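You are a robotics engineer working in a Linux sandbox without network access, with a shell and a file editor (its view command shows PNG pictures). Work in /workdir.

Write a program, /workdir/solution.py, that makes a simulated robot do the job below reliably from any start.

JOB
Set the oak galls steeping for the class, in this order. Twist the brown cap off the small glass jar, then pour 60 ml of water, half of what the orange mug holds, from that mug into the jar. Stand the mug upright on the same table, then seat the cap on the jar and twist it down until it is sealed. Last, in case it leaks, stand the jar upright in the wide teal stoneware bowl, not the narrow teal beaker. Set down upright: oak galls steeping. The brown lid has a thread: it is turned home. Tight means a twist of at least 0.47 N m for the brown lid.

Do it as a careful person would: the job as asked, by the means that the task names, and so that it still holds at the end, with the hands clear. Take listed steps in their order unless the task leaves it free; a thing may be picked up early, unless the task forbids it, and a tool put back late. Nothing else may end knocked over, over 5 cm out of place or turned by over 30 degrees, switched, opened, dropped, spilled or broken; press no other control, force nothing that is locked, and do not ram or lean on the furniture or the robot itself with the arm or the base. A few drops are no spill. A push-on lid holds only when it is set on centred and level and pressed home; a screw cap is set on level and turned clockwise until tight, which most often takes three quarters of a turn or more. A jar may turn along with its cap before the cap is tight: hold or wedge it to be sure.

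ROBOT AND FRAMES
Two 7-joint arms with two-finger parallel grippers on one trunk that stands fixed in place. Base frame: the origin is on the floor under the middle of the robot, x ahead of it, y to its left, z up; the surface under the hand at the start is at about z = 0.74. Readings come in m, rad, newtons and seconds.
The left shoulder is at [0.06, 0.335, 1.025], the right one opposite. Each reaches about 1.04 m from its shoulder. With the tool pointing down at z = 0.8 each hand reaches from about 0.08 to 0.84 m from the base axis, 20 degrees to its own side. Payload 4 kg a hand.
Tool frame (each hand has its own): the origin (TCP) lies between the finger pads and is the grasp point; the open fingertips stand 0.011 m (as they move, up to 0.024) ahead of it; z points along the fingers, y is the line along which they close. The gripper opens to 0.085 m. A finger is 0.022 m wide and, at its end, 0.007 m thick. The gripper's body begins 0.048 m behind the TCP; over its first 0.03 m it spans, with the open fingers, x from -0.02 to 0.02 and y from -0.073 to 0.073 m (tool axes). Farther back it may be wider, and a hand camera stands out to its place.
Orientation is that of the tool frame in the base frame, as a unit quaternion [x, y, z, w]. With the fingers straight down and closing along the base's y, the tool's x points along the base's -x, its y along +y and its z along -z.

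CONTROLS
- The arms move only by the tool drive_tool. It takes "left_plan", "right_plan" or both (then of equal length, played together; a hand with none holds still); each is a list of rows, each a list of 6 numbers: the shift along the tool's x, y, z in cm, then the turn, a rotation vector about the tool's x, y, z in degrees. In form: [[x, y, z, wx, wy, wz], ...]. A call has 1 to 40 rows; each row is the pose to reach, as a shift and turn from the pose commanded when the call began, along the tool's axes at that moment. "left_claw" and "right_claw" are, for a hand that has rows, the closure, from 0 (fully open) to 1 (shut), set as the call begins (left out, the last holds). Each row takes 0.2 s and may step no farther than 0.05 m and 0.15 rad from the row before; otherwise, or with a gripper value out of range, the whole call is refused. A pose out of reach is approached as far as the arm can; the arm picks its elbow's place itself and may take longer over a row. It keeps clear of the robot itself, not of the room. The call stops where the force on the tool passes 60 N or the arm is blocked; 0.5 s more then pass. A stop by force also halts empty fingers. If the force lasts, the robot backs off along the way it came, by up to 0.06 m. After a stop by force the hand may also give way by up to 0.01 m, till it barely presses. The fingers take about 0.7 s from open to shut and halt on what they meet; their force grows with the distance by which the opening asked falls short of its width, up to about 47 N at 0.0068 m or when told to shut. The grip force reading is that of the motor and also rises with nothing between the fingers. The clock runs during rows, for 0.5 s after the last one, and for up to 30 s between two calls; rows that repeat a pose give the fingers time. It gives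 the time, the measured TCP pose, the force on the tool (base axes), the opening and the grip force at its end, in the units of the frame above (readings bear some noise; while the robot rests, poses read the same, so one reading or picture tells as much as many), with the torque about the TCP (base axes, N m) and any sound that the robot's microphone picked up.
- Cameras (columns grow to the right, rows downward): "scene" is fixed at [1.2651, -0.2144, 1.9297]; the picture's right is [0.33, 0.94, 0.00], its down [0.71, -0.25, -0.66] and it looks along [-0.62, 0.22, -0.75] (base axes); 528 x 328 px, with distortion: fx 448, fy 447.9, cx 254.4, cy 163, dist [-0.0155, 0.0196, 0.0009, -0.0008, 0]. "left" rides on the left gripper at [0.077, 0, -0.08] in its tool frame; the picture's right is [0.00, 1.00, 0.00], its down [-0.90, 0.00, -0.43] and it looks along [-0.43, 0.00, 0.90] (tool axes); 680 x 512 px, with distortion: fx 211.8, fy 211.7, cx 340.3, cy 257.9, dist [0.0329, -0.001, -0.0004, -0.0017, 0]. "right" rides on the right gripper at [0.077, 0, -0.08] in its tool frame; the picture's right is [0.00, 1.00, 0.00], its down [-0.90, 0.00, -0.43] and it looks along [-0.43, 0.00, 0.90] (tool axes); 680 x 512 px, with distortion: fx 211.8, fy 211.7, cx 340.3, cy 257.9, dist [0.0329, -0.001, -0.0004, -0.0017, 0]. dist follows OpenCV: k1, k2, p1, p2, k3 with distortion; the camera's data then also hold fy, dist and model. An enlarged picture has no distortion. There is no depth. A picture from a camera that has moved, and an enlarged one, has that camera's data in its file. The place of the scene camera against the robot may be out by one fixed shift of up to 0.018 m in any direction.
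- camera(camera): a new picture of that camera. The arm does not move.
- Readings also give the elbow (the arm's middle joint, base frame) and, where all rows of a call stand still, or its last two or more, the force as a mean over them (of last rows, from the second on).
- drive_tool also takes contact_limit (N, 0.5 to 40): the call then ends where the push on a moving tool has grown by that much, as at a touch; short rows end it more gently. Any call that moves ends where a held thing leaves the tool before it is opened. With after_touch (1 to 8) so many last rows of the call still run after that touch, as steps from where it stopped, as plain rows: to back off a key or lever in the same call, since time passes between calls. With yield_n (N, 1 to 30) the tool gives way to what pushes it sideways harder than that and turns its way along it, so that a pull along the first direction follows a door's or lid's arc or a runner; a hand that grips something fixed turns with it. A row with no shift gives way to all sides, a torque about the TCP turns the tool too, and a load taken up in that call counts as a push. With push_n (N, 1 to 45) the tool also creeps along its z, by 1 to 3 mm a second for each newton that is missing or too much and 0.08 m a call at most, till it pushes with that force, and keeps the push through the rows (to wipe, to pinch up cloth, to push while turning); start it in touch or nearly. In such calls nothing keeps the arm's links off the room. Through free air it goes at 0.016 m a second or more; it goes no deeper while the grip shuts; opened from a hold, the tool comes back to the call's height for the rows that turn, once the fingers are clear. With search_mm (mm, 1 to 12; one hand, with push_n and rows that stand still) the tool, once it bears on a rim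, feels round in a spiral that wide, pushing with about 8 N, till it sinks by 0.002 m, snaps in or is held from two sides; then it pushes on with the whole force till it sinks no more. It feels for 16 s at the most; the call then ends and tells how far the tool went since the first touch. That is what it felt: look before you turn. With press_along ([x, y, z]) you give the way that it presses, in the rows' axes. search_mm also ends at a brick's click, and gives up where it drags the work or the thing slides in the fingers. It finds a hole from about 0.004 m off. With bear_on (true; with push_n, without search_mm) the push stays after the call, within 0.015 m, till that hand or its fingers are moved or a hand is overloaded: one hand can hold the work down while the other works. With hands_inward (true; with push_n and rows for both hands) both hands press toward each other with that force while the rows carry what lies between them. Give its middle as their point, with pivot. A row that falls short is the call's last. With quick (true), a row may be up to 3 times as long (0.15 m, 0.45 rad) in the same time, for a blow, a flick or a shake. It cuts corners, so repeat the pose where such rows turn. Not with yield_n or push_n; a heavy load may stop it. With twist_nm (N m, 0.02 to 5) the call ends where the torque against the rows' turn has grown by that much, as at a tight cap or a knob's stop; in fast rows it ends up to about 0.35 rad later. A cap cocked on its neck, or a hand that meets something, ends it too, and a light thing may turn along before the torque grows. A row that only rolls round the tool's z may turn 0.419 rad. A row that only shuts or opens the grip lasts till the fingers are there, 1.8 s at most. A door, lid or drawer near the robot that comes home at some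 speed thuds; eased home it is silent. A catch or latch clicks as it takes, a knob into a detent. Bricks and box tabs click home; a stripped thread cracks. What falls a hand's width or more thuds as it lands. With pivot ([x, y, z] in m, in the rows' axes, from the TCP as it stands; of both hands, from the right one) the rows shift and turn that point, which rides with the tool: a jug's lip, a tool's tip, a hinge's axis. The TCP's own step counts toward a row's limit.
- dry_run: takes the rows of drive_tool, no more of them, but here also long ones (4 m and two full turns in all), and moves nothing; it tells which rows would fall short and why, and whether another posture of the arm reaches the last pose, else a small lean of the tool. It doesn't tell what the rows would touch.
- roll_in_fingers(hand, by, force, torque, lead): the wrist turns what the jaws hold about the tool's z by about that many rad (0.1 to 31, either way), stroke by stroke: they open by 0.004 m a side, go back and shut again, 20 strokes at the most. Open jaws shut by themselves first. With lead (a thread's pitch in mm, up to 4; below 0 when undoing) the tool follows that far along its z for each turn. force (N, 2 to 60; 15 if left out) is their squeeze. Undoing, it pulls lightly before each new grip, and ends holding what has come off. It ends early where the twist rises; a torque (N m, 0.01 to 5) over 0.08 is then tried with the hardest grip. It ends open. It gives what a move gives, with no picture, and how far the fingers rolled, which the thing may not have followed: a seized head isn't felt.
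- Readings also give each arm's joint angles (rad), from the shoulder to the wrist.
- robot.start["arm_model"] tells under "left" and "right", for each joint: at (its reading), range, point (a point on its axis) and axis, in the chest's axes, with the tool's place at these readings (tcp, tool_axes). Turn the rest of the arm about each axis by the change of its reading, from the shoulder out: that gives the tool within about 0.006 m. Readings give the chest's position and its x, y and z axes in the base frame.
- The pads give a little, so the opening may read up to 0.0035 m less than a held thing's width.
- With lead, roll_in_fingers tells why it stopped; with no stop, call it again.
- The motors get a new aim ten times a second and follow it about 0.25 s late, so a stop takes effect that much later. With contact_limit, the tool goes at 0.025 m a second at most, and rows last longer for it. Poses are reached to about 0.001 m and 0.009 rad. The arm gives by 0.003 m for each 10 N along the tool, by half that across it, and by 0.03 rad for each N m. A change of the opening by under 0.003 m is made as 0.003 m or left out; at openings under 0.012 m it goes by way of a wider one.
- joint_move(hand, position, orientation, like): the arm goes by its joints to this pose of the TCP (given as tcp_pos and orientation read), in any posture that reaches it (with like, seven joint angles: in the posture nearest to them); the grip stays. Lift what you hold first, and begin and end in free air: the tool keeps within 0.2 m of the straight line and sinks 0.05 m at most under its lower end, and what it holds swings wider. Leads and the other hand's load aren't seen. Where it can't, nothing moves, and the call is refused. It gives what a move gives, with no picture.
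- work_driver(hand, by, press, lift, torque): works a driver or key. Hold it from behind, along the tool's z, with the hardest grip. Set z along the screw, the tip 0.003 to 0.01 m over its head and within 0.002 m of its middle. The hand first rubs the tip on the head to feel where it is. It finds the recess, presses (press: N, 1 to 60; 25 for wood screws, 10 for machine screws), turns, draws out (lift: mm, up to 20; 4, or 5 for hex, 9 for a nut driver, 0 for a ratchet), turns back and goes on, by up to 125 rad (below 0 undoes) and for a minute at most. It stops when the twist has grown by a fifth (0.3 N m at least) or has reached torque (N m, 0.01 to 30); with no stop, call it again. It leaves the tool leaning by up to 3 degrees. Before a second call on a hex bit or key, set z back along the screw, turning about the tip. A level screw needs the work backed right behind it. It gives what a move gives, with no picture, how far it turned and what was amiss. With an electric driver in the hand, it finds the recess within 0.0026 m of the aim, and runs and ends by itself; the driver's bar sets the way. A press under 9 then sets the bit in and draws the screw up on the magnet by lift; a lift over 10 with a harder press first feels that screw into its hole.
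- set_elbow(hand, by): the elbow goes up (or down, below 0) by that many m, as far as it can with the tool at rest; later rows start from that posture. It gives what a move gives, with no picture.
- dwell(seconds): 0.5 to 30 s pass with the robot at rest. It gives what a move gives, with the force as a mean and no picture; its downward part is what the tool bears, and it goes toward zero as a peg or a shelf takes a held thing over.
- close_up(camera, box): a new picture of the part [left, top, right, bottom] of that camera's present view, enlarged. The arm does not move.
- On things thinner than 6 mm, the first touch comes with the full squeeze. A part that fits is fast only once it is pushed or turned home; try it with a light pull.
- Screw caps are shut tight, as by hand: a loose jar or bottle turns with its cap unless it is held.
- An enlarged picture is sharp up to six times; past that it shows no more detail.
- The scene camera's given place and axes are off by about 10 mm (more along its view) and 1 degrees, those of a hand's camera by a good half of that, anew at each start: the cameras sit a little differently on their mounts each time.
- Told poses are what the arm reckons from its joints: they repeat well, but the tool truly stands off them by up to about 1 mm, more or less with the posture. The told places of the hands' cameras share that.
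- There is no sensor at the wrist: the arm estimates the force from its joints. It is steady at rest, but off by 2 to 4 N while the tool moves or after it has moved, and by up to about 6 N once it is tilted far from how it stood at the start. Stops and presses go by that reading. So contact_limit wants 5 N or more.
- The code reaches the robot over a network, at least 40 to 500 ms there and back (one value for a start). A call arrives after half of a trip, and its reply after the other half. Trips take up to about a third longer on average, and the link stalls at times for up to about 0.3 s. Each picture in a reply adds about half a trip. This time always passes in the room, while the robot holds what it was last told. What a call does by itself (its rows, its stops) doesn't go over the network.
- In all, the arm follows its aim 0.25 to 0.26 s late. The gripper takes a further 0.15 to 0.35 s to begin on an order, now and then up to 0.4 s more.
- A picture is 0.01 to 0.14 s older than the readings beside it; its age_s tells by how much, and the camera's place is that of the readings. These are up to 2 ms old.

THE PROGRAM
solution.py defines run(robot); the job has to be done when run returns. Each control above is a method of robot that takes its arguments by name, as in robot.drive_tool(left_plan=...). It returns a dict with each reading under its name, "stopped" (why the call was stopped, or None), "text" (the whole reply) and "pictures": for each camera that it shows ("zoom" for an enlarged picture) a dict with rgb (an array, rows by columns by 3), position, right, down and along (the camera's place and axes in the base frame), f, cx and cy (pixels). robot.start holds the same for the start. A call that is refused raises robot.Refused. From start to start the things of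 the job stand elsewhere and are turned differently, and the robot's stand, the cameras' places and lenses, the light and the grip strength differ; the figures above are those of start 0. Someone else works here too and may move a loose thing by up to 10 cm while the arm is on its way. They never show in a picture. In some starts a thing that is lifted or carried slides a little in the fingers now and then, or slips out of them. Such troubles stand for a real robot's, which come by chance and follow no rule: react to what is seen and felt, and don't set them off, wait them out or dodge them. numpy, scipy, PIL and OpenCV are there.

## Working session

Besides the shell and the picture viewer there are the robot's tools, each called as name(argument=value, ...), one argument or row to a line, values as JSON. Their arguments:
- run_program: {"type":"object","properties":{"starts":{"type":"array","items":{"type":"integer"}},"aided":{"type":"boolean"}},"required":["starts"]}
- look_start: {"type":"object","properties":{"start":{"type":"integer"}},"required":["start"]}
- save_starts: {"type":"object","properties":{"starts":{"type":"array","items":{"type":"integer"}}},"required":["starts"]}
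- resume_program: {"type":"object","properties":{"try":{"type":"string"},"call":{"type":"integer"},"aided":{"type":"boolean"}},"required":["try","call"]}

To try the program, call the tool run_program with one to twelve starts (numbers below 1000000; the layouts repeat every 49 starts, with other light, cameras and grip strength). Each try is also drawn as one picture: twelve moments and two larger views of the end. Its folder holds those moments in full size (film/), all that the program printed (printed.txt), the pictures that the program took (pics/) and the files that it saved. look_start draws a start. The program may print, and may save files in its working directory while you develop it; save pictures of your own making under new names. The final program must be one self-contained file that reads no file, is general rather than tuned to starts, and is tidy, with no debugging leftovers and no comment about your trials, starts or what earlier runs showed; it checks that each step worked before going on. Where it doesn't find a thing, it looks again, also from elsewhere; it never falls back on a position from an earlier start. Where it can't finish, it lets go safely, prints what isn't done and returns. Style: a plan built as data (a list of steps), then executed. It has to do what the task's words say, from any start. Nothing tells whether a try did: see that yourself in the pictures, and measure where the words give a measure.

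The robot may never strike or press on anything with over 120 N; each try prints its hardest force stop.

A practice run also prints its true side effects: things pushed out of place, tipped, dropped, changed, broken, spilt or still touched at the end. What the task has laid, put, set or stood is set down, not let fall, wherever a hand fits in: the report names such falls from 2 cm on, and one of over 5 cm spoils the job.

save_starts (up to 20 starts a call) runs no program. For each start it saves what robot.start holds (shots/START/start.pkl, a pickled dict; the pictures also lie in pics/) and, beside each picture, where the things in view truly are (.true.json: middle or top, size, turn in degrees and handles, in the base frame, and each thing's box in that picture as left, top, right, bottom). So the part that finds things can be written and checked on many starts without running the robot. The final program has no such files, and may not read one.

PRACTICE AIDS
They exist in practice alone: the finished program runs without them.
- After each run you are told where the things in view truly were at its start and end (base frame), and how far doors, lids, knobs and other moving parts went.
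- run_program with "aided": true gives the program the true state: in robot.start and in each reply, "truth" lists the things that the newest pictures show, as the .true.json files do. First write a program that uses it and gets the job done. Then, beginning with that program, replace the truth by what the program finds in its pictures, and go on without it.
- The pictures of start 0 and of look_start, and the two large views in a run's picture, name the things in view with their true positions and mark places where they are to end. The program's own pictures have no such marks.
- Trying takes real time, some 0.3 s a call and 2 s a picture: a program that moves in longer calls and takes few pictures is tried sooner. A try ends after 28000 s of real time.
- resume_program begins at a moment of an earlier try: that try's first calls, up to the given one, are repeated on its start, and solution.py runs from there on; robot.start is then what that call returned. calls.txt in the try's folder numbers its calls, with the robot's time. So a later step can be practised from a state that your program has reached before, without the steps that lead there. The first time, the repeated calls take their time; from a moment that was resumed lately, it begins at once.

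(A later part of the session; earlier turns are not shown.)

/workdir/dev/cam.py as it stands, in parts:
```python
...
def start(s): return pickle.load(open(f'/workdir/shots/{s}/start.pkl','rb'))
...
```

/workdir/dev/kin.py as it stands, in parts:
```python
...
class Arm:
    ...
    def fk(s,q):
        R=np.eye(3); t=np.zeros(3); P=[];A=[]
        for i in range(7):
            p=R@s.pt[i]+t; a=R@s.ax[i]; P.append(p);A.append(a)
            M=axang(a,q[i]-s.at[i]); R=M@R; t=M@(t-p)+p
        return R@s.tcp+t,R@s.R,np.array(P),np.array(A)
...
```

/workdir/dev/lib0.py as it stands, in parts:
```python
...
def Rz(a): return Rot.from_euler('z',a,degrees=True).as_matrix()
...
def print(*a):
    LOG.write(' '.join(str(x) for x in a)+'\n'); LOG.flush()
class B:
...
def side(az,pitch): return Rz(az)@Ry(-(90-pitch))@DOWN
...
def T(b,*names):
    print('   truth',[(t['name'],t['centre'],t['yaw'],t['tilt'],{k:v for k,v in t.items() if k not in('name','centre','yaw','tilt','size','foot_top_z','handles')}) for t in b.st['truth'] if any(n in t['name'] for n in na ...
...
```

```bash
cd /workdir/dev; cat > k2.py <<'EOF'
import numpy as np
from kin import *
from cam import start
np.set_printoptions(precision=2,suppress=True,linewidth=200)
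st=start(0); a=Arm(st,'left')
def over(az,p): return side(az,p)@Rz(180)
# analytic-ish: sweep elbow swivel, report j7
S=a.pt[1]
for P0 in ([0.37,0.05],[0.42,0.05],[0.42,-0.05],[0.42,0.15],[0.47,0.05],[0.37,-0.05]):
  for az in (-110,-100,-90,-75,-60):
    R=over(az,15); p=np.r_[P0,0.793]
    a.lo[6]=-9;a.hi[6]=9
    out=[]
    for j3 in (-0.6,0,0.6):
        q=np.array([-0.3,1.1,j3,2.05,-1.2,1.2,3.0])
        for _ in range(60):
            x,Q,P,A=a.fk(q); e=np.r_[p-x,0.3*Rot.from_matrix(R@Q.T).as_rotvec()]
            J=np.vstack([np.cross(A,x-P).T,0.3*A.T]); J[:,2]=0
            dq=J.T@np.linalg.solve(J@J.T+1e-5*np.eye(6),e); q+=dq*min(1,0.3/max(abs(dq).max(),1e-9))
        out.append('j4 %.2f j6 %.2f j7 %.2f elb %s'%(q[3],q[5],q[6],P[3]))
    print(P0,az,' | '.join(out))
EOF
python3 k2.py; cd ..; cat > dev/e19.py <<'EOF'
def run(robot):
    b=B(robot)
    r=robot.dry_run(left_plan=[[0,0,5,0,0,0],[0,0,5,0,0,60],[-50,0,5,0,0,0]]); print({k:v for k,v in r.items()})
    r=robot.dry_run(left_plan=[[0,0,5,0,0,0],[0,0,5,0,0,-60]]); print({k:v for k,v in r.items()})
EOF
cat dev/lib0.py dev/e19.py > solution.py
```

```text
[0.37, 0.05] -110 j4 1.88 j6 0.86 j7 2.72 elb [0.43 0.5  1.13] | j4 1.89 j6 1.34 j7 3.07 elb [0.45 0.34 1.19] | j4 1.91 j6 1.88 j7 3.20 elb [0.43 0.17 1.14]
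[0.37, 0.05] -100 j4 2.03 j6 0.72 j7 2.98 elb [0.42 0.53 1.13] | j4 2.05 j6 1.29 j7 3.23 elb [0.45 0.35 1.19] | j4 2.07 j6 1.89 j7 3.28 elb [0.43 0.17 1.14]
[0.37, 0.05] -90 j4 2.19 j6 0.65 j7 3.36 elb [0.41 0.55 1.11] | j4 2.20 j6 1.30 j7 3.42 elb [0.45 0.36 1.18] | j4 2.22 j6 1.94 j7 3.37 elb [0.44 0.17 1.12]
[0.37, 0.05] -75 j4 2.41 j6 0.78 j7 4.03 elb [0.41 0.56 1.06] | j4 2.42 j6 1.47 j7 3.71 elb [0.47 0.35 1.14] | j4 2.44 j6 2.15 j7 3.46 elb [0.43 0.14 1.07]
[0.37, 0.05] -60 j4 2.59 j6 1.24 j7 4.47 elb [0.43 0.53 0.97] | j4 2.60 j6 1.91 j7 3.91 elb [0.48 0.28 1.05] | j4 2.62 j6 2.55 j7 3.17 elb [0.38 0.06 0.98]
[0.42, 0.05] -110 j4 1.70 j6 0.96 j7 2.60 elb [0.43 0.49 1.13] | j4 1.72 j6 1.39 j7 2.93 elb [0.45 0.34 1.18] | j4 1.74 j6 1.90 j7 3.05 elb [0.44 0.18 1.14]
[0.42, 0.05] -100 j4 1.88 j6 0.81 j7 2.80 elb [0.42 0.51 1.13] | j4 1.89 j6 1.33 j7 3.07 elb [0.45 0.35 1.19] | j4 1.91 j6 1.88 j7 3.12 elb [0.44 0.18 1.14]
[0.42, 0.05] -90 j4 2.04 j6 0.70 j7 3.12 elb [0.41 0.53 1.13] | j4 2.06 j6 1.30 j7 3.24 elb [0.45 0.36 1.19] | j4 2.07 j6 1.90 j7 3.19 elb [0.44 0.18 1.14]
[0.42, 0.05] -75 j4 2.27 j6 0.76 j7 3.75 elb [0.41 0.54 1.1 ] | j4 2.28 j6 1.41 j7 3.51 elb [0.46 0.35 1.17] | j4 2.30 j6 2.03 j7 3.27 elb [0.43 0.15 1.11]
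[0.42, 0.05] -60 j4 2.46 j6 1.13 j7 4.20 elb [0.44 0.52 1.04] | j4 2.48 j6 1.73 j7 3.69 elb [0.47 0.3  1.12] | j4 2.49 j6 2.29 j7 3.13 elb [0.4  0.08 1.05]
[0.42, -0.05] -110 j4 1.67 j6 0.88 j7 2.65 elb [0.46 0.41 1.13] | j4 1.68 j6 1.35 j7 2.88 elb [0.44 0.25 1.18] | j4 1.70 j6 1.86 j7 2.90 elb [0.4  0.11 1.14]
[0.42, -0.05] -100 j4 1.85 j6 0.76 j7 2.93 elb [0.46 0.42 1.13] | j4 1.86 j6 1.31 j7 3.04 elb [0.44 0.26 1.19] | j4 1.88 j6 1.85 j7 2.96 elb [0.39 0.1  1.14]
[0.42, -0.05] -90 j4 2.01 j6 0.73 j7 3.32 elb [0.46 0.43 1.13] | j4 2.03 j6 1.32 j7 3.21 elb [0.44 0.25 1.19] | j4 2.04 j6 1.88 j7 3.01 elb [0.38 0.08 1.14]
[0.42, -0.05] -75 j4 2.23 j6 0.94 j7 3.83 elb [0.47 0.41 1.11] | j4 2.24 j6 1.49 j7 3.41 elb [0.44 0.22 1.17] | j4 2.26 j6 1.99 j7 2.98 elb [0.35 0.04 1.12]
[0.42, -0.05] -60 j4 2.38 j6 1.40 j7 4.04 elb [0.48 0.34 1.07] | j4 2.39 j6 1.78 j7 3.41 elb [0.41 0.13 1.14] | j4 2.41 j6 2.06 j7 2.71 elb [ 0.28 -0.03  1.08]
[0.42, 0.15] -110 j4 1.67 j6 1.10 j7 2.53 elb [0.39 0.56 1.13] | j4 1.68 j6 1.45 j7 2.92 elb [0.44 0.42 1.18] | j4 1.70 j6 1.91 j7 3.14 elb [0.46 0.27 1.14]
[0.42, 0.15] -100 j4 1.82 j6 0.93 j7 2.64 elb [0.37 0.59 1.13] | j4 1.84 j6 1.36 j7 3.03 elb [0.43 0.44 1.19] | j4 1.86 j6 1.88 j7 3.21 elb [0.46 0.28 1.14]
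[0.42, 0.15] -90 j4 1.98 j6 0.78 j7 2.84 elb [0.35 0.62 1.13] | j4 2.00 j6 1.30 j7 3.17 elb [0.43 0.46 1.19] | j4 2.01 j6 1.87 j7 3.29 elb [0.46 0.29 1.14]
[0.42, 0.15] -75 j4 2.21 j6 0.63 j7 3.36 elb [0.33 0.64 1.11] | j4 2.23 j6 1.29 j7 3.45 elb [0.42 0.48 1.17] | j4 2.24 j6 1.94 j7 3.42 elb [0.47 0.29 1.12]
[0.42, 0.15] -60 j4 2.43 j6 0.74 j7 4.06 elb [0.32 0.66 1.05] | j4 2.44 j6 1.45 j7 3.76 elb [0.44 0.48 1.13] | j4 2.46 j6 2.16 j7 3.54 elb [0.47 0.27 1.07]
[0.47, 0.05] -110 j4 1.52 j6 1.07 j7 2.48 elb [0.44 0.48 1.12] | j4 1.54 j6 1.45 j7 2.79 elb [0.46 0.34 1.17] | j4 1.55 j6 1.92 j7 2.90 elb [0.45 0.19 1.13]
[0.47, 0.05] -100 j4 1.71 j6 0.89 j7 2.65 elb [0.43 0.5  1.13] | j4 1.72 j6 1.36 j7 2.92 elb [0.45 0.35 1.18] | j4 1.74 j6 1.88 j7 2.97 elb [0.44 0.19 1.14]
[0.47, 0.05] -90 j4 1.88 j6 0.76 j7 2.92 elb [0.42 0.52 1.13] | j4 1.90 j6 1.31 j7 3.07 elb [0.45 0.35 1.19] | j4 1.91 j6 1.87 j7 3.03 elb [0.44 0.19 1.14]
[0.47, 0.05] -75 j4 2.12 j6 0.74 j7 3.50 elb [0.42 0.53 1.12] | j4 2.14 j6 1.36 j7 3.33 elb [0.45 0.35 1.18] | j4 2.16 j6 1.94 j7 3.11 elb [0.43 0.16 1.13]
[0.47, 0.05] -60 j4 2.33 j6 1.03 j7 3.98 elb [0.44 0.51 1.09] | j4 2.34 j6 1.58 j7 3.52 elb [0.46 0.3  1.16] | j4 2.36 j6 2.10 j7 3.04 elb [0.41 0.11 1.1 ]
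[0.37, -0.05] -110 j4 1.84 j6 0.80 j7 2.82 elb [0.46 0.41 1.13] | j4 1.85 j6 1.32 j7 3.03 elb [0.44 0.25 1.19] | j4 1.87 j6 1.87 j7 3.03 elb [0.39 0.09 1.14]
[0.37, -0.05] -100 j4 2.00 j6 0.71 j7 3.17 elb [0.46 0.42 1.13] | j4 2.02 j6 1.31 j7 3.20 elb [0.44 0.25 1.19] | j4 2.04 j6 1.89 j7 3.09 elb [0.38 0.08 1.14]
[0.37, -0.05] -90 j4 2.16 j6 0.75 j7 3.57 elb [0.46 0.43 1.12] | j4 2.18 j6 1.37 j7 3.37 elb [0.44 0.24 1.18] | j4 2.19 j6 1.96 j7 3.13 elb [0.37 0.06 1.13]
[0.37, -0.05] -75 j4 2.36 j6 1.07 j7 4.03 elb [0.47 0.4  1.08] | j4 2.38 j6 1.62 j7 3.55 elb [0.44 0.19 1.15] | j4 2.39 j6 2.14 j7 3.03 elb [0.33 0.01 1.09]
[0.37, -0.05] -60 j4 2.49 j6 1.61 j7 4.16 elb [0.48 0.3  1.03] | j4 2.50 j6 1.99 j7 3.44 elb [0.39 0.09 1.11] | j4 2.52 j6 2.19 j7 2.57 elb [ 0.22 -0.06  1.04]
```

run_program(
  starts=[0],
  aided=true,
)

```text
start 0: the program ran to its end; ended at 0 s after 2 calls; force stops 0; side effects: none; picture: runs/027_start0/film.png
truly, at the start (base frame, m): oak gall jar middle [0.309, -0.022, 0.789], turned -60.0 degrees; mug middle [0.402, 0.128, 0.787], turned 113.0 degrees; far class table top [0.85, 0.225, 0.74], turned 180.0 degrees; stoneware bowl middle [0.525, -0.185, 0.786], turned -90.0 degrees; brown lid middle [0.309, -0.022, 0.834], turned -60.0 degrees
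truly, at the end (base frame, m): oak gall jar middle [0.309, -0.022, 0.789], turned -60.0 degrees; mug middle [0.402, 0.128, 0.787], turned 113.0 degrees; far class table top [0.85, 0.225, 0.74], turned 180.0 degrees; stoneware bowl middle [0.525, -0.185, 0.786], turned -90.0 degrees; brown lid middle [0.309, -0.022, 0.834], turned -60.0 degrees
```

```bash
cd /workdir; cut -c1-900 runs/027_start0/log.txt
```

```text
{'stopped': None, 'text': 'left hand would fall short: row 3 (row 3: joint 6, 7 at its end (1 is at the shoulder); short by 0.291 m and 0.611 rad; no clear posture reaches the last pose from here)', 'left hand would fall short': 'row 3 (row 3: joint 6, 7 at its end (1 is at the shoulder); short by 0.291 m and 0.611 rad; no clear posture reaches the last pose from here)', 'truth': [{'name': 'oak gall jar', 'centre': [0.309, -0.022, 0.789], 'size': [0.07, 0.07, 0.098], 'yaw': -60.0, 'tilt': 0, 'foot_top_z': [0.74, 0.838]}, {'name': 'mug', 'centre': [0.402, 0.128, 0.787], 'size': [0.116, 0.078, 0.095], 'yaw': 113.0, 'tilt': 0, 'foot_top_z': [0.74, 0.835], 'handles': [[0.381, 0.178, 0.795]]}, {'name': 'far class table', 'top': [0.85, 0.225, 0.74], 'size': [1.1, 1.23], 'yaw': 180.0}, {'name': 'stoneware bowl', 'centre': [0.525, -0.185, 0.786], 'size': [0.14, 0.133, 0.091], 'yaw': -90.0, 'tilt
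{'stopped': None, 'text': 'every row is in reach', 'every row is in reach': '', 'truth': [{'name': 'oak gall jar', 'centre': [0.309, -0.022, 0.789], 'size': [0.07, 0.07, 0.098], 'yaw': -60.0, 'tilt': 0, 'foot_top_z': [0.74, 0.838]}, {'name': 'mug', 'centre': [0.402, 0.128, 0.787], 'size': [0.116, 0.078, 0.095], 'yaw': 113.0, 'tilt': 0, 'foot_top_z': [0.74, 0.835], 'handles': [[0.381, 0.178, 0.795]]}, {'name': 'far class table', 'top': [0.85, 0.225, 0.74], 'size': [1.1, 1.23], 'yaw': 180.0}, {'name': 'stoneware bowl', 'centre': [0.525, -0.185, 0.786], 'size': [0.14, 0.133, 0.091], 'yaw': -90.0, 'tilt': 0, 'foot_top_z': [0.74, 0.831]}, {'name': 'brown lid', 'centre': [0.309, -0.022, 0.834], 'size': [0.06, 0.059, 0.015], 'yaw': -60.0, 'tilt': 0, 'foot_top_z': [0.826, 0.841]}], 'pictures': {}}
```

```bash
cd /workdir; ls; ls dev; ls runs | tail -50; cat dev/cam.py; cat dev/lib0.py
```

```text
dev
pics
runs
shots
solution.py
start0
cam.py
e1.py
e10.py
e11.py
e12.py
e13.py
e14.py
e15.py
e16.py
e17.py
e18.py
e19.py
e2.py
e3.py
e4.py
e5.py
e6.py
e7.py
e8.py
e9.py
g1.py
k2.py
kin.py
lib0.py
log.txt
lst.py
m.png
m1.png
mont.py
mp.py
r1.py
t1.py
004_start0
005_start0
006_start0
007_start10
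007_start13
007_start14
007_start15
007_start18
007_start19
007_start2
007_start21
007_start25
007_start28
007_start6
007_start9
008_start10
008_start28
008_start6
009_start2
010_start2
011_start2
012_start2
013_start0
013_start10
013_start13
013_start14
013_start15
013_start18
013_start19
013_start2
013_start21
013_start28
013_start6
013_start9
014_start2
015_start10
016_start2
017_start14
018_start14
019_start14
020_start14
021_start14
022_start14
023_start14
024_start14
025_start14
026_start14
027_start0
import numpy as np, cv2, pickle, json, glob
def proj(p,X):
    X=np.asarray(X,float)-np.asarray(p['position'])
    z=X@np.asarray(p['along']); x=X@np.asarray(p['right'])/z; y=X@np.asarray(p['down'])/z
    d=p.get('dist')
    if d is not None:
        k1,k2,p1,p2,k3=d; r2=x*x+y*y; g=1+k1*r2+k2*r2*r2+k3*r2**3
        x,y=x*g+2*p1*x*y+p2*(r2+2*x*x), y*g+p1*(r2+2*y*y)+2*p2*x*y
    u=p['f']*x+p['cx']; v=p.get('fy',p['f'])*y+p['cy']
    return np.stack([np.where(z>0,u,-1e4),np.where(z>0,v,-1e4)],-1)
def ray(p,uv):
    uv=np.asarray(uv,float).reshape(-1,1,2)
    K=np.array([[p['f'],0,p['cx']],[0,p.get('fy',p['f']),p['cy']],[0,0,1]])
    n=cv2.undistortPointsIter(uv,K,np.asarray(p.get('dist',np.zeros(5)),float),None,None,(3,30,1e-9)).reshape(-1,2)
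    d=n[:,:1]*np.asarray(p['right'])+n[:,1:]*np.asarray(p['down'])+np.asarray(p['along'])
    return d/np.linalg.norm(d,axis=1,keepdims=True)
def hit(p,uv,z):
    d=ray(p,uv); o=np.asarray(p['position']); return o+d*((z-o[2])/d[:,2:])
def rect(p,z,x0,x1,y0,y1,res):
    xs=np.arange(x0,x1,res); ys=np.arange(y0,y1,res)
    X=np.stack(list(np.meshgrid(xs,ys,indexing='ij'))+[np.full((len(xs),len(ys)),z)],-1)
    uv=proj(p,X).astype(np.float32)
    return cv2.remap(p['rgb'],uv[...,0],uv[...,1],cv2.INTER_LINEAR)
def start(s): return pickle.load(open(f'/workdir/shots/{s}/start.pkl','rb'))
def truth(s):
    T={}
    for f in glob.glob(f'/workdir/shots/{s}/pics/*.true.json'):
        for t in json.load(open(f))['things']: T[t['name']]=t
    return T
def loadpic(path):
    p=json.load(open(path[:-4]+'.json')); p['rgb']=cv2.imread(path)[...,::-1].copy()
    for k in ('position','right','down','along'): p[k]=np.array(p[k])
    return p
def tri(obs):
    A=np.zeros((3,3));b=np.zeros(3)
    for p,uv in obs:
        d=ray(p,uv)[0]; M=np.eye(3)-np.outer(d,d); A+=M; b+=M@p['position']
    return np.linalg.solve(A,b)
import numpy as np, cv2, json, pickle
from scipy.spatial.transform import Rotation as Rot
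def Rz(a): return Rot.from_euler('z',a,degrees=True).as_matrix()
def Ry(a): return Rot.from_euler('y',a,degrees=True).as_matrix()
def Rx(a): return Rot.from_euler('x',a,degrees=True).as_matrix()
DOWN=np.diag([-1.,1,-1])
def down(yaw=0): return Rz(yaw)@DOWN
LOG=open('log.txt','w')
def print(*a):
    LOG.write(' '.join(str(x) for x in a)+'\n'); LOG.flush()
class B:
    def __init__(s,robot):
        s.r=robot; s.st=dict(robot.start); s.cmd={}
        for h in ('left','right'): s.sync(h)
    def meas(s,h): return np.array(s.st[h+'_tcp_pos']),Rot.from_quat(s.st[h+'_orientation']).as_matrix()
    def sync(s,h): s.cmd[h]=s.meas(h)
    def call(s,name,show=True,**k):
        r=getattr(s.r,name)(**k); s.st.update(r)
        if show: print('>>',name,{a:(b if 'plan' not in a else len(b)) for a,b in k.items()},list(r.get('pictures',{})),'\n  ',r['text'].replace('\n',' | ') if show==2 else s.brief(r))
        return r
    def brief(s,r):
        return ' '.join(f"{h[0]}:{r.get(h+'_tcp_pos')} F{r.get(h+'_contact_force')} M{r.get(h+'_moment')} w{r.get(h+'_grip_width')} g{r.get(h+'_finger_force')}" for h in ('left','right'))+f" t{r.get('time')} stop={r.get('stopped')}"
    def rows(s,h,poses):
        p0,R0=s.cmd[h]
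        return [list(map(float,np.r_[R0.T@(p-p0)*100,Rot.from_matrix(R0.T@R).as_rotvec(degrees=True)])) for p,R in poses]
    def line(s,a,b,step=0.04,turn=0.13):
        w=Rot.from_matrix(a[1].T@b[1]).as_rotvec()
        n=max(1,int(np.ceil(max(np.linalg.norm(b[0]-a[0])/step,np.linalg.norm(w)/turn))))
        return [(a[0]+(b[0]-a[0])*t,a[1]@Rot.from_rotvec(w*t).as_matrix()) for t in np.arange(1,n+1)/n]
    def play(s,h,poses,claw=None,show=True,**k):
        for i in range(0,len(poses),40):
            ch=poses[i:i+40]; a={h+'_plan':s.rows(h,ch)}
            if claw is not None: a[h+'_claw']=claw
            r=s.call('drive_tool',show=show,**a,**k)
            if r['stopped']: s.sync(h); return r
            s.cmd[h]=ch[-1]
        return r
    def go(s,h,p=None,R=None,step=0.04,turn=0.13,**k):
        a=s.cmd[h]; b=(a[0] if p is None else np.array(p,float),a[1] if R is None else R)
        return s.play(h,s.line(a,b,step,turn),**k)
    def claw(s,h,c,n=6,**k): return s.play(h,[s.cmd[h]]*n,claw=c,**k)
    def truth(s):
        return {t['name']:t for t in s.st['truth']} if isinstance(s.st['truth'],list) else s.st['truth']
def side(az,pitch): return Rz(az)@Ry(-(90-pitch))@DOWN
def quat(R): return [float(a) for a in Rot.from_matrix(R).as_quat()]
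def jm(b,h,p,R,like=None,**k):
    a=dict(hand=h,position=[float(x) for x in p],orientation=quat(R))
    if like is not None: a['like']=[float(x) for x in like]
    r=b.call('joint_move',**a,**k); b.cmd[h]=(np.array(p,float),R); print('   q',r[h+'_joint angles']); return r
def T(b,*names):
    print('   truth',[(t['name'],t['centre'],t['yaw'],t['tilt'],{k:v for k,v in t.items() if k not in('name','centre','yaw','tilt','size','foot_top_z','handles')}) for t in b.st['truth'] if any(n in t['name'] for n in names)])
def over(az,pitch): return side(az,pitch)@Rz(180)
def helpers(b):
    def tr(n): return [t for t in b.st['truth'] if n in t['name']][0]
    def mug(): t=tr('mug'); return np.array(t['centre'])-0.019*Rz(t['yaw'])[:,0]
    def look(h,X,half=0.06):
        p=b.call('camera',camera=h,show=0)['pictures'][h]
        d=np.array(X)-p['position']; z=d@p['along']; u=p['cx']+p['f']*(d@p['right'])/z; v=p['cy']+p['f']*(d@p['down'])/z; w=p['f']*half/z
        b.call('close_up',camera=h,box=[int(max(0,u-w*1.33)),int(max(0,v-w)),int(min(680,u+w*1.33)),int(min(512,v+w))],show=0)
    def spin(h,p,y0,y1,**k):
        p0=b.cmd[h][0]; n=int(np.ceil(max(abs(y1-y0)/k.pop('deg',15),np.linalg.norm(p-p0)/k.pop('step',0.03))))
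        return b.play(h,[(p0+(np.array(p)-p0)*t,down(y0+(y1-y0)*t)) for t in np.arange(1,n+1)/n],**k)
    return tr,mug,look,spin
```

```bash
cd /workdir; cat dev/e12.py; echo ------; cat dev/e14.py; echo -----; cat dev/e16.py; echo ------; cat dev/e18.py; echo -----; cat dev/kin.py
```

```text
def run(robot):
    b=B(robot); tr,mug,look,spin=helpers(b)
    S=np.array(tr('jar')['centre'])*[1,1,0]; ZC=0.8485
    def m(h): return f"F{b.st[h+'_contact_force']} M{b.st[h+'_moment']} z{b.st[h+'_tcp_pos'][2]} w{b.st[h+'_grip_width']}"
    b.go('left',[0.38,0.25,1.05],down(0),show=0)
    spin('left',np.array([0.38,0.25,1.05]),0,270,show=0,deg=20)
    b.go('right',S+[0,0,1.0],down(-90),show=0)
    R=side(-90,30); ax=R[:,2]; G=S+[0,0,0.779]-0.008*ax
    b.go('left',G-0.05*ax+[0,0.0,0.12],R,show=0)
    b.go('left',G-0.05*ax,R,step=0.03,show=0)
    b.go('left',G,R,step=0.015,contact_limit=8,show=0)
    b.claw('left',1,show=0)
    b.go('right',S+[0,0,0.89],show=0)
    spin('right',S+[0,0,0.89],-90,-140,show=0)
    b.go('right',S+[0,0,ZC],step=0.015,contact_limit=8,show=0)
    z=ZC
    for k in range(5):
        b.claw('right',1,n=4,show=0)
        for a in (-140,-90):
            z+=0.003*50/360
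            spin('right',S+[0,0,z],a,a+50,show=0,deg=8); print(k,m('right'),m('left'),tr('lid')['centre'],tr('lid')['yaw'],tr('lid')['tilt'],tr('jar')['yaw'])
        if k==4: break
        b.claw('right',0.15,n=3,show=0)
        spin('right',S+[0,0,z],-40,-140,show=0,deg=20)
    b.go('right',S+[0,0,z+0.03],step=0.005,show=0,contact_limit=6); print('up',m('right'),tr('lid'),tr('jar'))
    C=np.array([0.32,-0.27,0])
    b.go('right',C+[0,0,z+0.03],step=0.02,show=0)
    b.go('right',C+[0,0,0.78],step=0.02,show=0)
    b.go('right',C+[0,0,0.755],step=0.004,contact_limit=6); print(tr('lid'))
    b.claw('right',0.1,show=0)
    b.go('right',C+[0,-0.05,1.0],show=0)
    b.claw('left',0,show=0)
    b.go('left',G-0.05*ax,R,step=0.015,show=0)
    b.go('left',G-0.05*ax+[0,0.0,0.12],R,show=0)
    b.go('left',[0.38,0.25,1.0],down(270),show=0)
    M=mug()*[1,1,0]; hd=tr('mug')['yaw']%360
    b.go('left',M+[0,0,0.87],down(hd),show=0)
    b.go('left',M+[0,0,0.81],step=0.02,contact_limit=8,show=0); b.claw('left',0.22,show=0)
    b.go('left',M+[0,0,0.813],show=0)
    Q=np.array([0.42,0.05,0])
    spin('left',Q+[0,0,0.813],hd,180,deg=6,step=0.015,show=0)
    b.go('left',Q+[0,0,0.81],show=0); b.claw('left',0,show=0)
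    b.go('left',Q+[0,0,0.90],show=0); print(mug(),tr('mug'))
    spin('left',Q+[0,0.1,0.95],180,90,show=0)
    R=over(-90,10)
    b.go('left',Q+[-0.02,0,0.90]-0.10*R[:,2],R); print(b.st['left_joint angles'])
    b.go('left',Q+[-0.02,0,0.795]-0.07*R[:,2],R); print(b.st['left_joint angles'])
    b.play('left',[b.cmd['left']]*2,show=0); look('left',Q+[-0.03,0,0.79],0.065)
    b.go('left',Q+[-0.02,0,0.795]-0.16*R[:,2],R); print(b.st['left_joint angles'])
    b.play('left',[b.cmd['left']]*2,show=0); look('left',Q+[-0.03,0,0.79],0.065)
------
def run(robot):
    b=B(robot); tr,mug,look,spin=helpers(b)
    Q=np.array([0.42,0.05,0])
    b.go('left',Q+[0,0.1,0.95],down(90),show=0)
    R=over(-90,15); ax=R[:,2]; G=Q+[0,0,0.793]-0.003*ax
    b.go('left',G+[0,0,0.10]-0.065*ax,R,show=0); print(b.st['left_joint angles'],b.st['left_elbow'])
    b.go('left',G-0.065*ax,R); print(b.st['left_joint angles'],b.st['left_elbow'])
    b.go('left',G,R,step=0.005,contact_limit=6); print(mug(),tr('mug'))
    look('left',Q+[-0.02,0,0.81],0.06)
    b.claw('left',0.22); print(mug(),tr('mug'))
    look('left',Q+[-0.02,0,0.81],0.06)
    b.go('left',G+[0,0,0.03],R,step=0.01); print(mug(),tr('mug'))
    b.claw('left',0.0); print(mug(),tr('mug'))
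    look('left',Q+[-0.02,0,0.84],0.06)
    b.claw('left',0.22); print(mug(),tr('mug'))
    b.go('left',G,R,step=0.005,contact_limit=6); print(mug(),tr('mug'))
    b.claw('left',0.0); b.go('left',G,R); b.claw('left',0.22); print(mug(),tr('mug'))
-----
def run(robot):
    b=B(robot); tr,mug,look,spin=helpers(b)
    Q=np.array([0.42,0.05,0]); J=np.array([0.4305,-0.117,0])
    R0=over(-90,15); ax=R0[:,2]; G=Q+[0,0,0.793]-0.003*ax
    e=Rz(-PSI)[:,0]; lip0=Q+[0,0,0.835]+0.039*e; axis=np.cross([0,0,1],e)
    def arc(t):
        Rt=Rot.from_rotvec(axis*np.radians(t)).as_matrix()
        L=J+OFF*e+LAT*axis+[0,0,0.838+np.interp(t,[0,30,45,60,74],[0.115,0.095,HT+0.032,HT+0.007,HT])]
        return L-Rt@(lip0-G),Rt@R0
    b.go('left',G+[0,0,0.12],step=0.02,show=0)
    b.go('left',arc(0)[0],step=0.02,show=0)
    b.play('left',[arc(t) for t in np.arange(3,55,3)]+[arc(54)]*2,show=0)
    b.play('left',[arc(t) for t in np.linspace(54,END,N+1)[1:]]+[arc(END)]*HOLD+[arc(t) for t in np.arange(END-6,40,-6)],show=0)
    b.play('left',[arc(t) for t in np.arange(39,-1,-3)],show=0)
    b.go('left',G+[0,0,0.12],step=0.02,show=0)
    b.go('left',G+[0,0,0.01],step=0.02,show=0)
    b.go('left',G,step=0.004,show=0)
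    b.call('dwell',seconds=2,show=0)
    look('left',Q+[-0.0,0,0.81],0.05)
    b.claw('left',0,show=0); b.go('left',G-0.065*ax,step=0.01,show=0)
------
def run(robot):
    b=B(robot); tr,mug,look,spin=helpers(b)
    S=np.array([0.4305,-0.117,0]); C=np.array([0.321,-0.271,0]); ZC=0.8485
    b.call('camera',camera='right',show=0)
    def m(h): return f"F{b.st[h+'_contact_force']} Mz{b.st[h+'_moment'][2]} z{b.st[h+'_tcp_pos'][2]}"
    def st(tag,r=None): print(tag,m('right'),'L',m('left'),tr('lid')['centre'],tr('lid')['yaw'],tr('lid')['tilt'],tr('jar')['yaw'],'hand %.1f'%np.degrees(np.arctan2(*(-b.meas('right')[1][1::-1,0]))),r and r['stopped'] and r['stopped'][:90],[l for l in r['text'].split('\n') if 'sound' in l or 'heard' in l] if r else '')
    b.go('right',C+[0,0,0.7625],down(-40),show=0)
    b.claw('right',0.45,show=0)
    b.go('right',C+[0,0,0.89],step=0.02,show=0)
    b.go('right',S+[0,0,0.89],step=0.02,show=0)
    b.go('right',S+[0,0,0.866],step=0.01,show=0); st('above')
    look('left',S+[0,0,0.84],0.04)
    r=b.go('right',S+[0,0,0.846],step=0.002,contact_limit=5,show=0); st('touch',r)
    z=b.st['right_tcp_pos'][2]-0.001
    done=0
    for k in range(6):
        a=-40
        while a>-140:
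            z-=0.003*10/360
            r=spin('right',S+[0,0,z],a,a-10,show=0,deg=2.5,twist_nm=0.7); a-=10; st(k,r)
            if r['stopped']: done+=1; a=np.degrees(np.arctan2(*(-b.meas('right')[1][1::-1,0])))
            if done==3: break
        if done==3: break
        b.claw('right',0.15,n=3,show=0)
        spin('right',S+[0,0,z],-140,-40,show=0,deg=20)
        b.claw('right',1,n=4,show=0)
    b.claw('right',0.1,show=0); st('open'); print(tr('lid'))
-----
import numpy as np
from scipy.spatial.transform import Rotation as Rot
from lib0 import Rz,Ry,Rx,down,DOWN
def axang(a,t):
    K=np.array([[0,-a[2],a[1]],[a[2],0,-a[0]],[-a[1],a[0],0]]); return np.eye(3)+np.sin(t)*K+(1-np.cos(t))*K@K
class Arm:
    def __init__(s,st,h):
        m=st['arm_model'][h]; s.at=np.array(m['at']); s.lo,s.hi=np.array(m['range']).T
        o=np.array(st['chest position']); s.pt=np.array(m['point'])+o; s.ax=np.array(m['axis']); s.ax/=np.linalg.norm(s.ax,axis=1)[:,None]
        s.tcp=np.array(m['tcp'])+o; s.R=np.array(m['tool_axes']).T
    def fk(s,q):
        R=np.eye(3); t=np.zeros(3); P=[];A=[]
        for i in range(7):
            p=R@s.pt[i]+t; a=R@s.ax[i]; P.append(p);A.append(a)
            M=axang(a,q[i]-s.at[i]); R=M@R; t=M@(t-p)+p
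        return R@s.tcp+t,R@s.R,np.array(P),np.array(A)
    def ik(s,p,R,q,it=60,k=0.1):
        q=np.array(q,float); mid=(s.lo+s.hi)/2; half=(s.hi-s.lo)/2
        for _ in range(it):
            x,Q,P,A=s.fk(q); e=np.r_[p-x,0.3*Rot.from_matrix(R@Q.T).as_rotvec()]
            J=np.vstack([np.cross(A,x-P).T,0.3*A.T]); Ji=J.T@np.linalg.inv(J@J.T+1e-4*np.eye(6))
            u=(q-mid)/half; g=-k*u**7*3
            dq=Ji@e+(np.eye(7)-Ji@J)@g
            dq*=min(1,0.3/max(1e-9,abs(dq).max())); q=np.clip(q+dq,s.lo,s.hi)
        x,Q,P,A=s.fk(q)
        return q,np.linalg.norm(np.r_[p-x,0.3*Rot.from_matrix(R@Q.T).as_rotvec()]),P
def side(az,pitch,under=True):
    # fingers point along azimuth az, pitched down; camera underneath
    R=Rz(az)@Ry(-(90-pitch))@DOWN
    return R if under else R@Rz(180)
if __name__=='__main__':
    from cam import start
    st=start(0); np.set_printoptions(precision=2,suppress=True,linewidth=200)
    a=Arm(st,'right'); print(side(90,25))
    for P0 in ([0.35,0.0],[0.45,0.0],[0.45,0.15],[0.35,0.15],[0.45,-0.15]):
        for az in (0,20,45,70,90,110):
            # follow path from tool-down
            for branch in (0,-360):
                q=a.at.copy(); ok=0
                for t in np.linspace(0,1,12): q,e,P=a.ik(a.tcp+(np.r_[P0,0.95]-a.tcp)*t,down((az+branch)*t),q,8)
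                for t in np.linspace(0,1,12): q,e,P=a.ik(np.r_[P0,0.95-0.16*t],side(az,90-65*t),q,8)
                q,e,P=a.ik(np.r_[P0,0.79],side(az,25),q)
                print(P0,az,branch,'%.3f'%e,q,'elbow',P[3])
```

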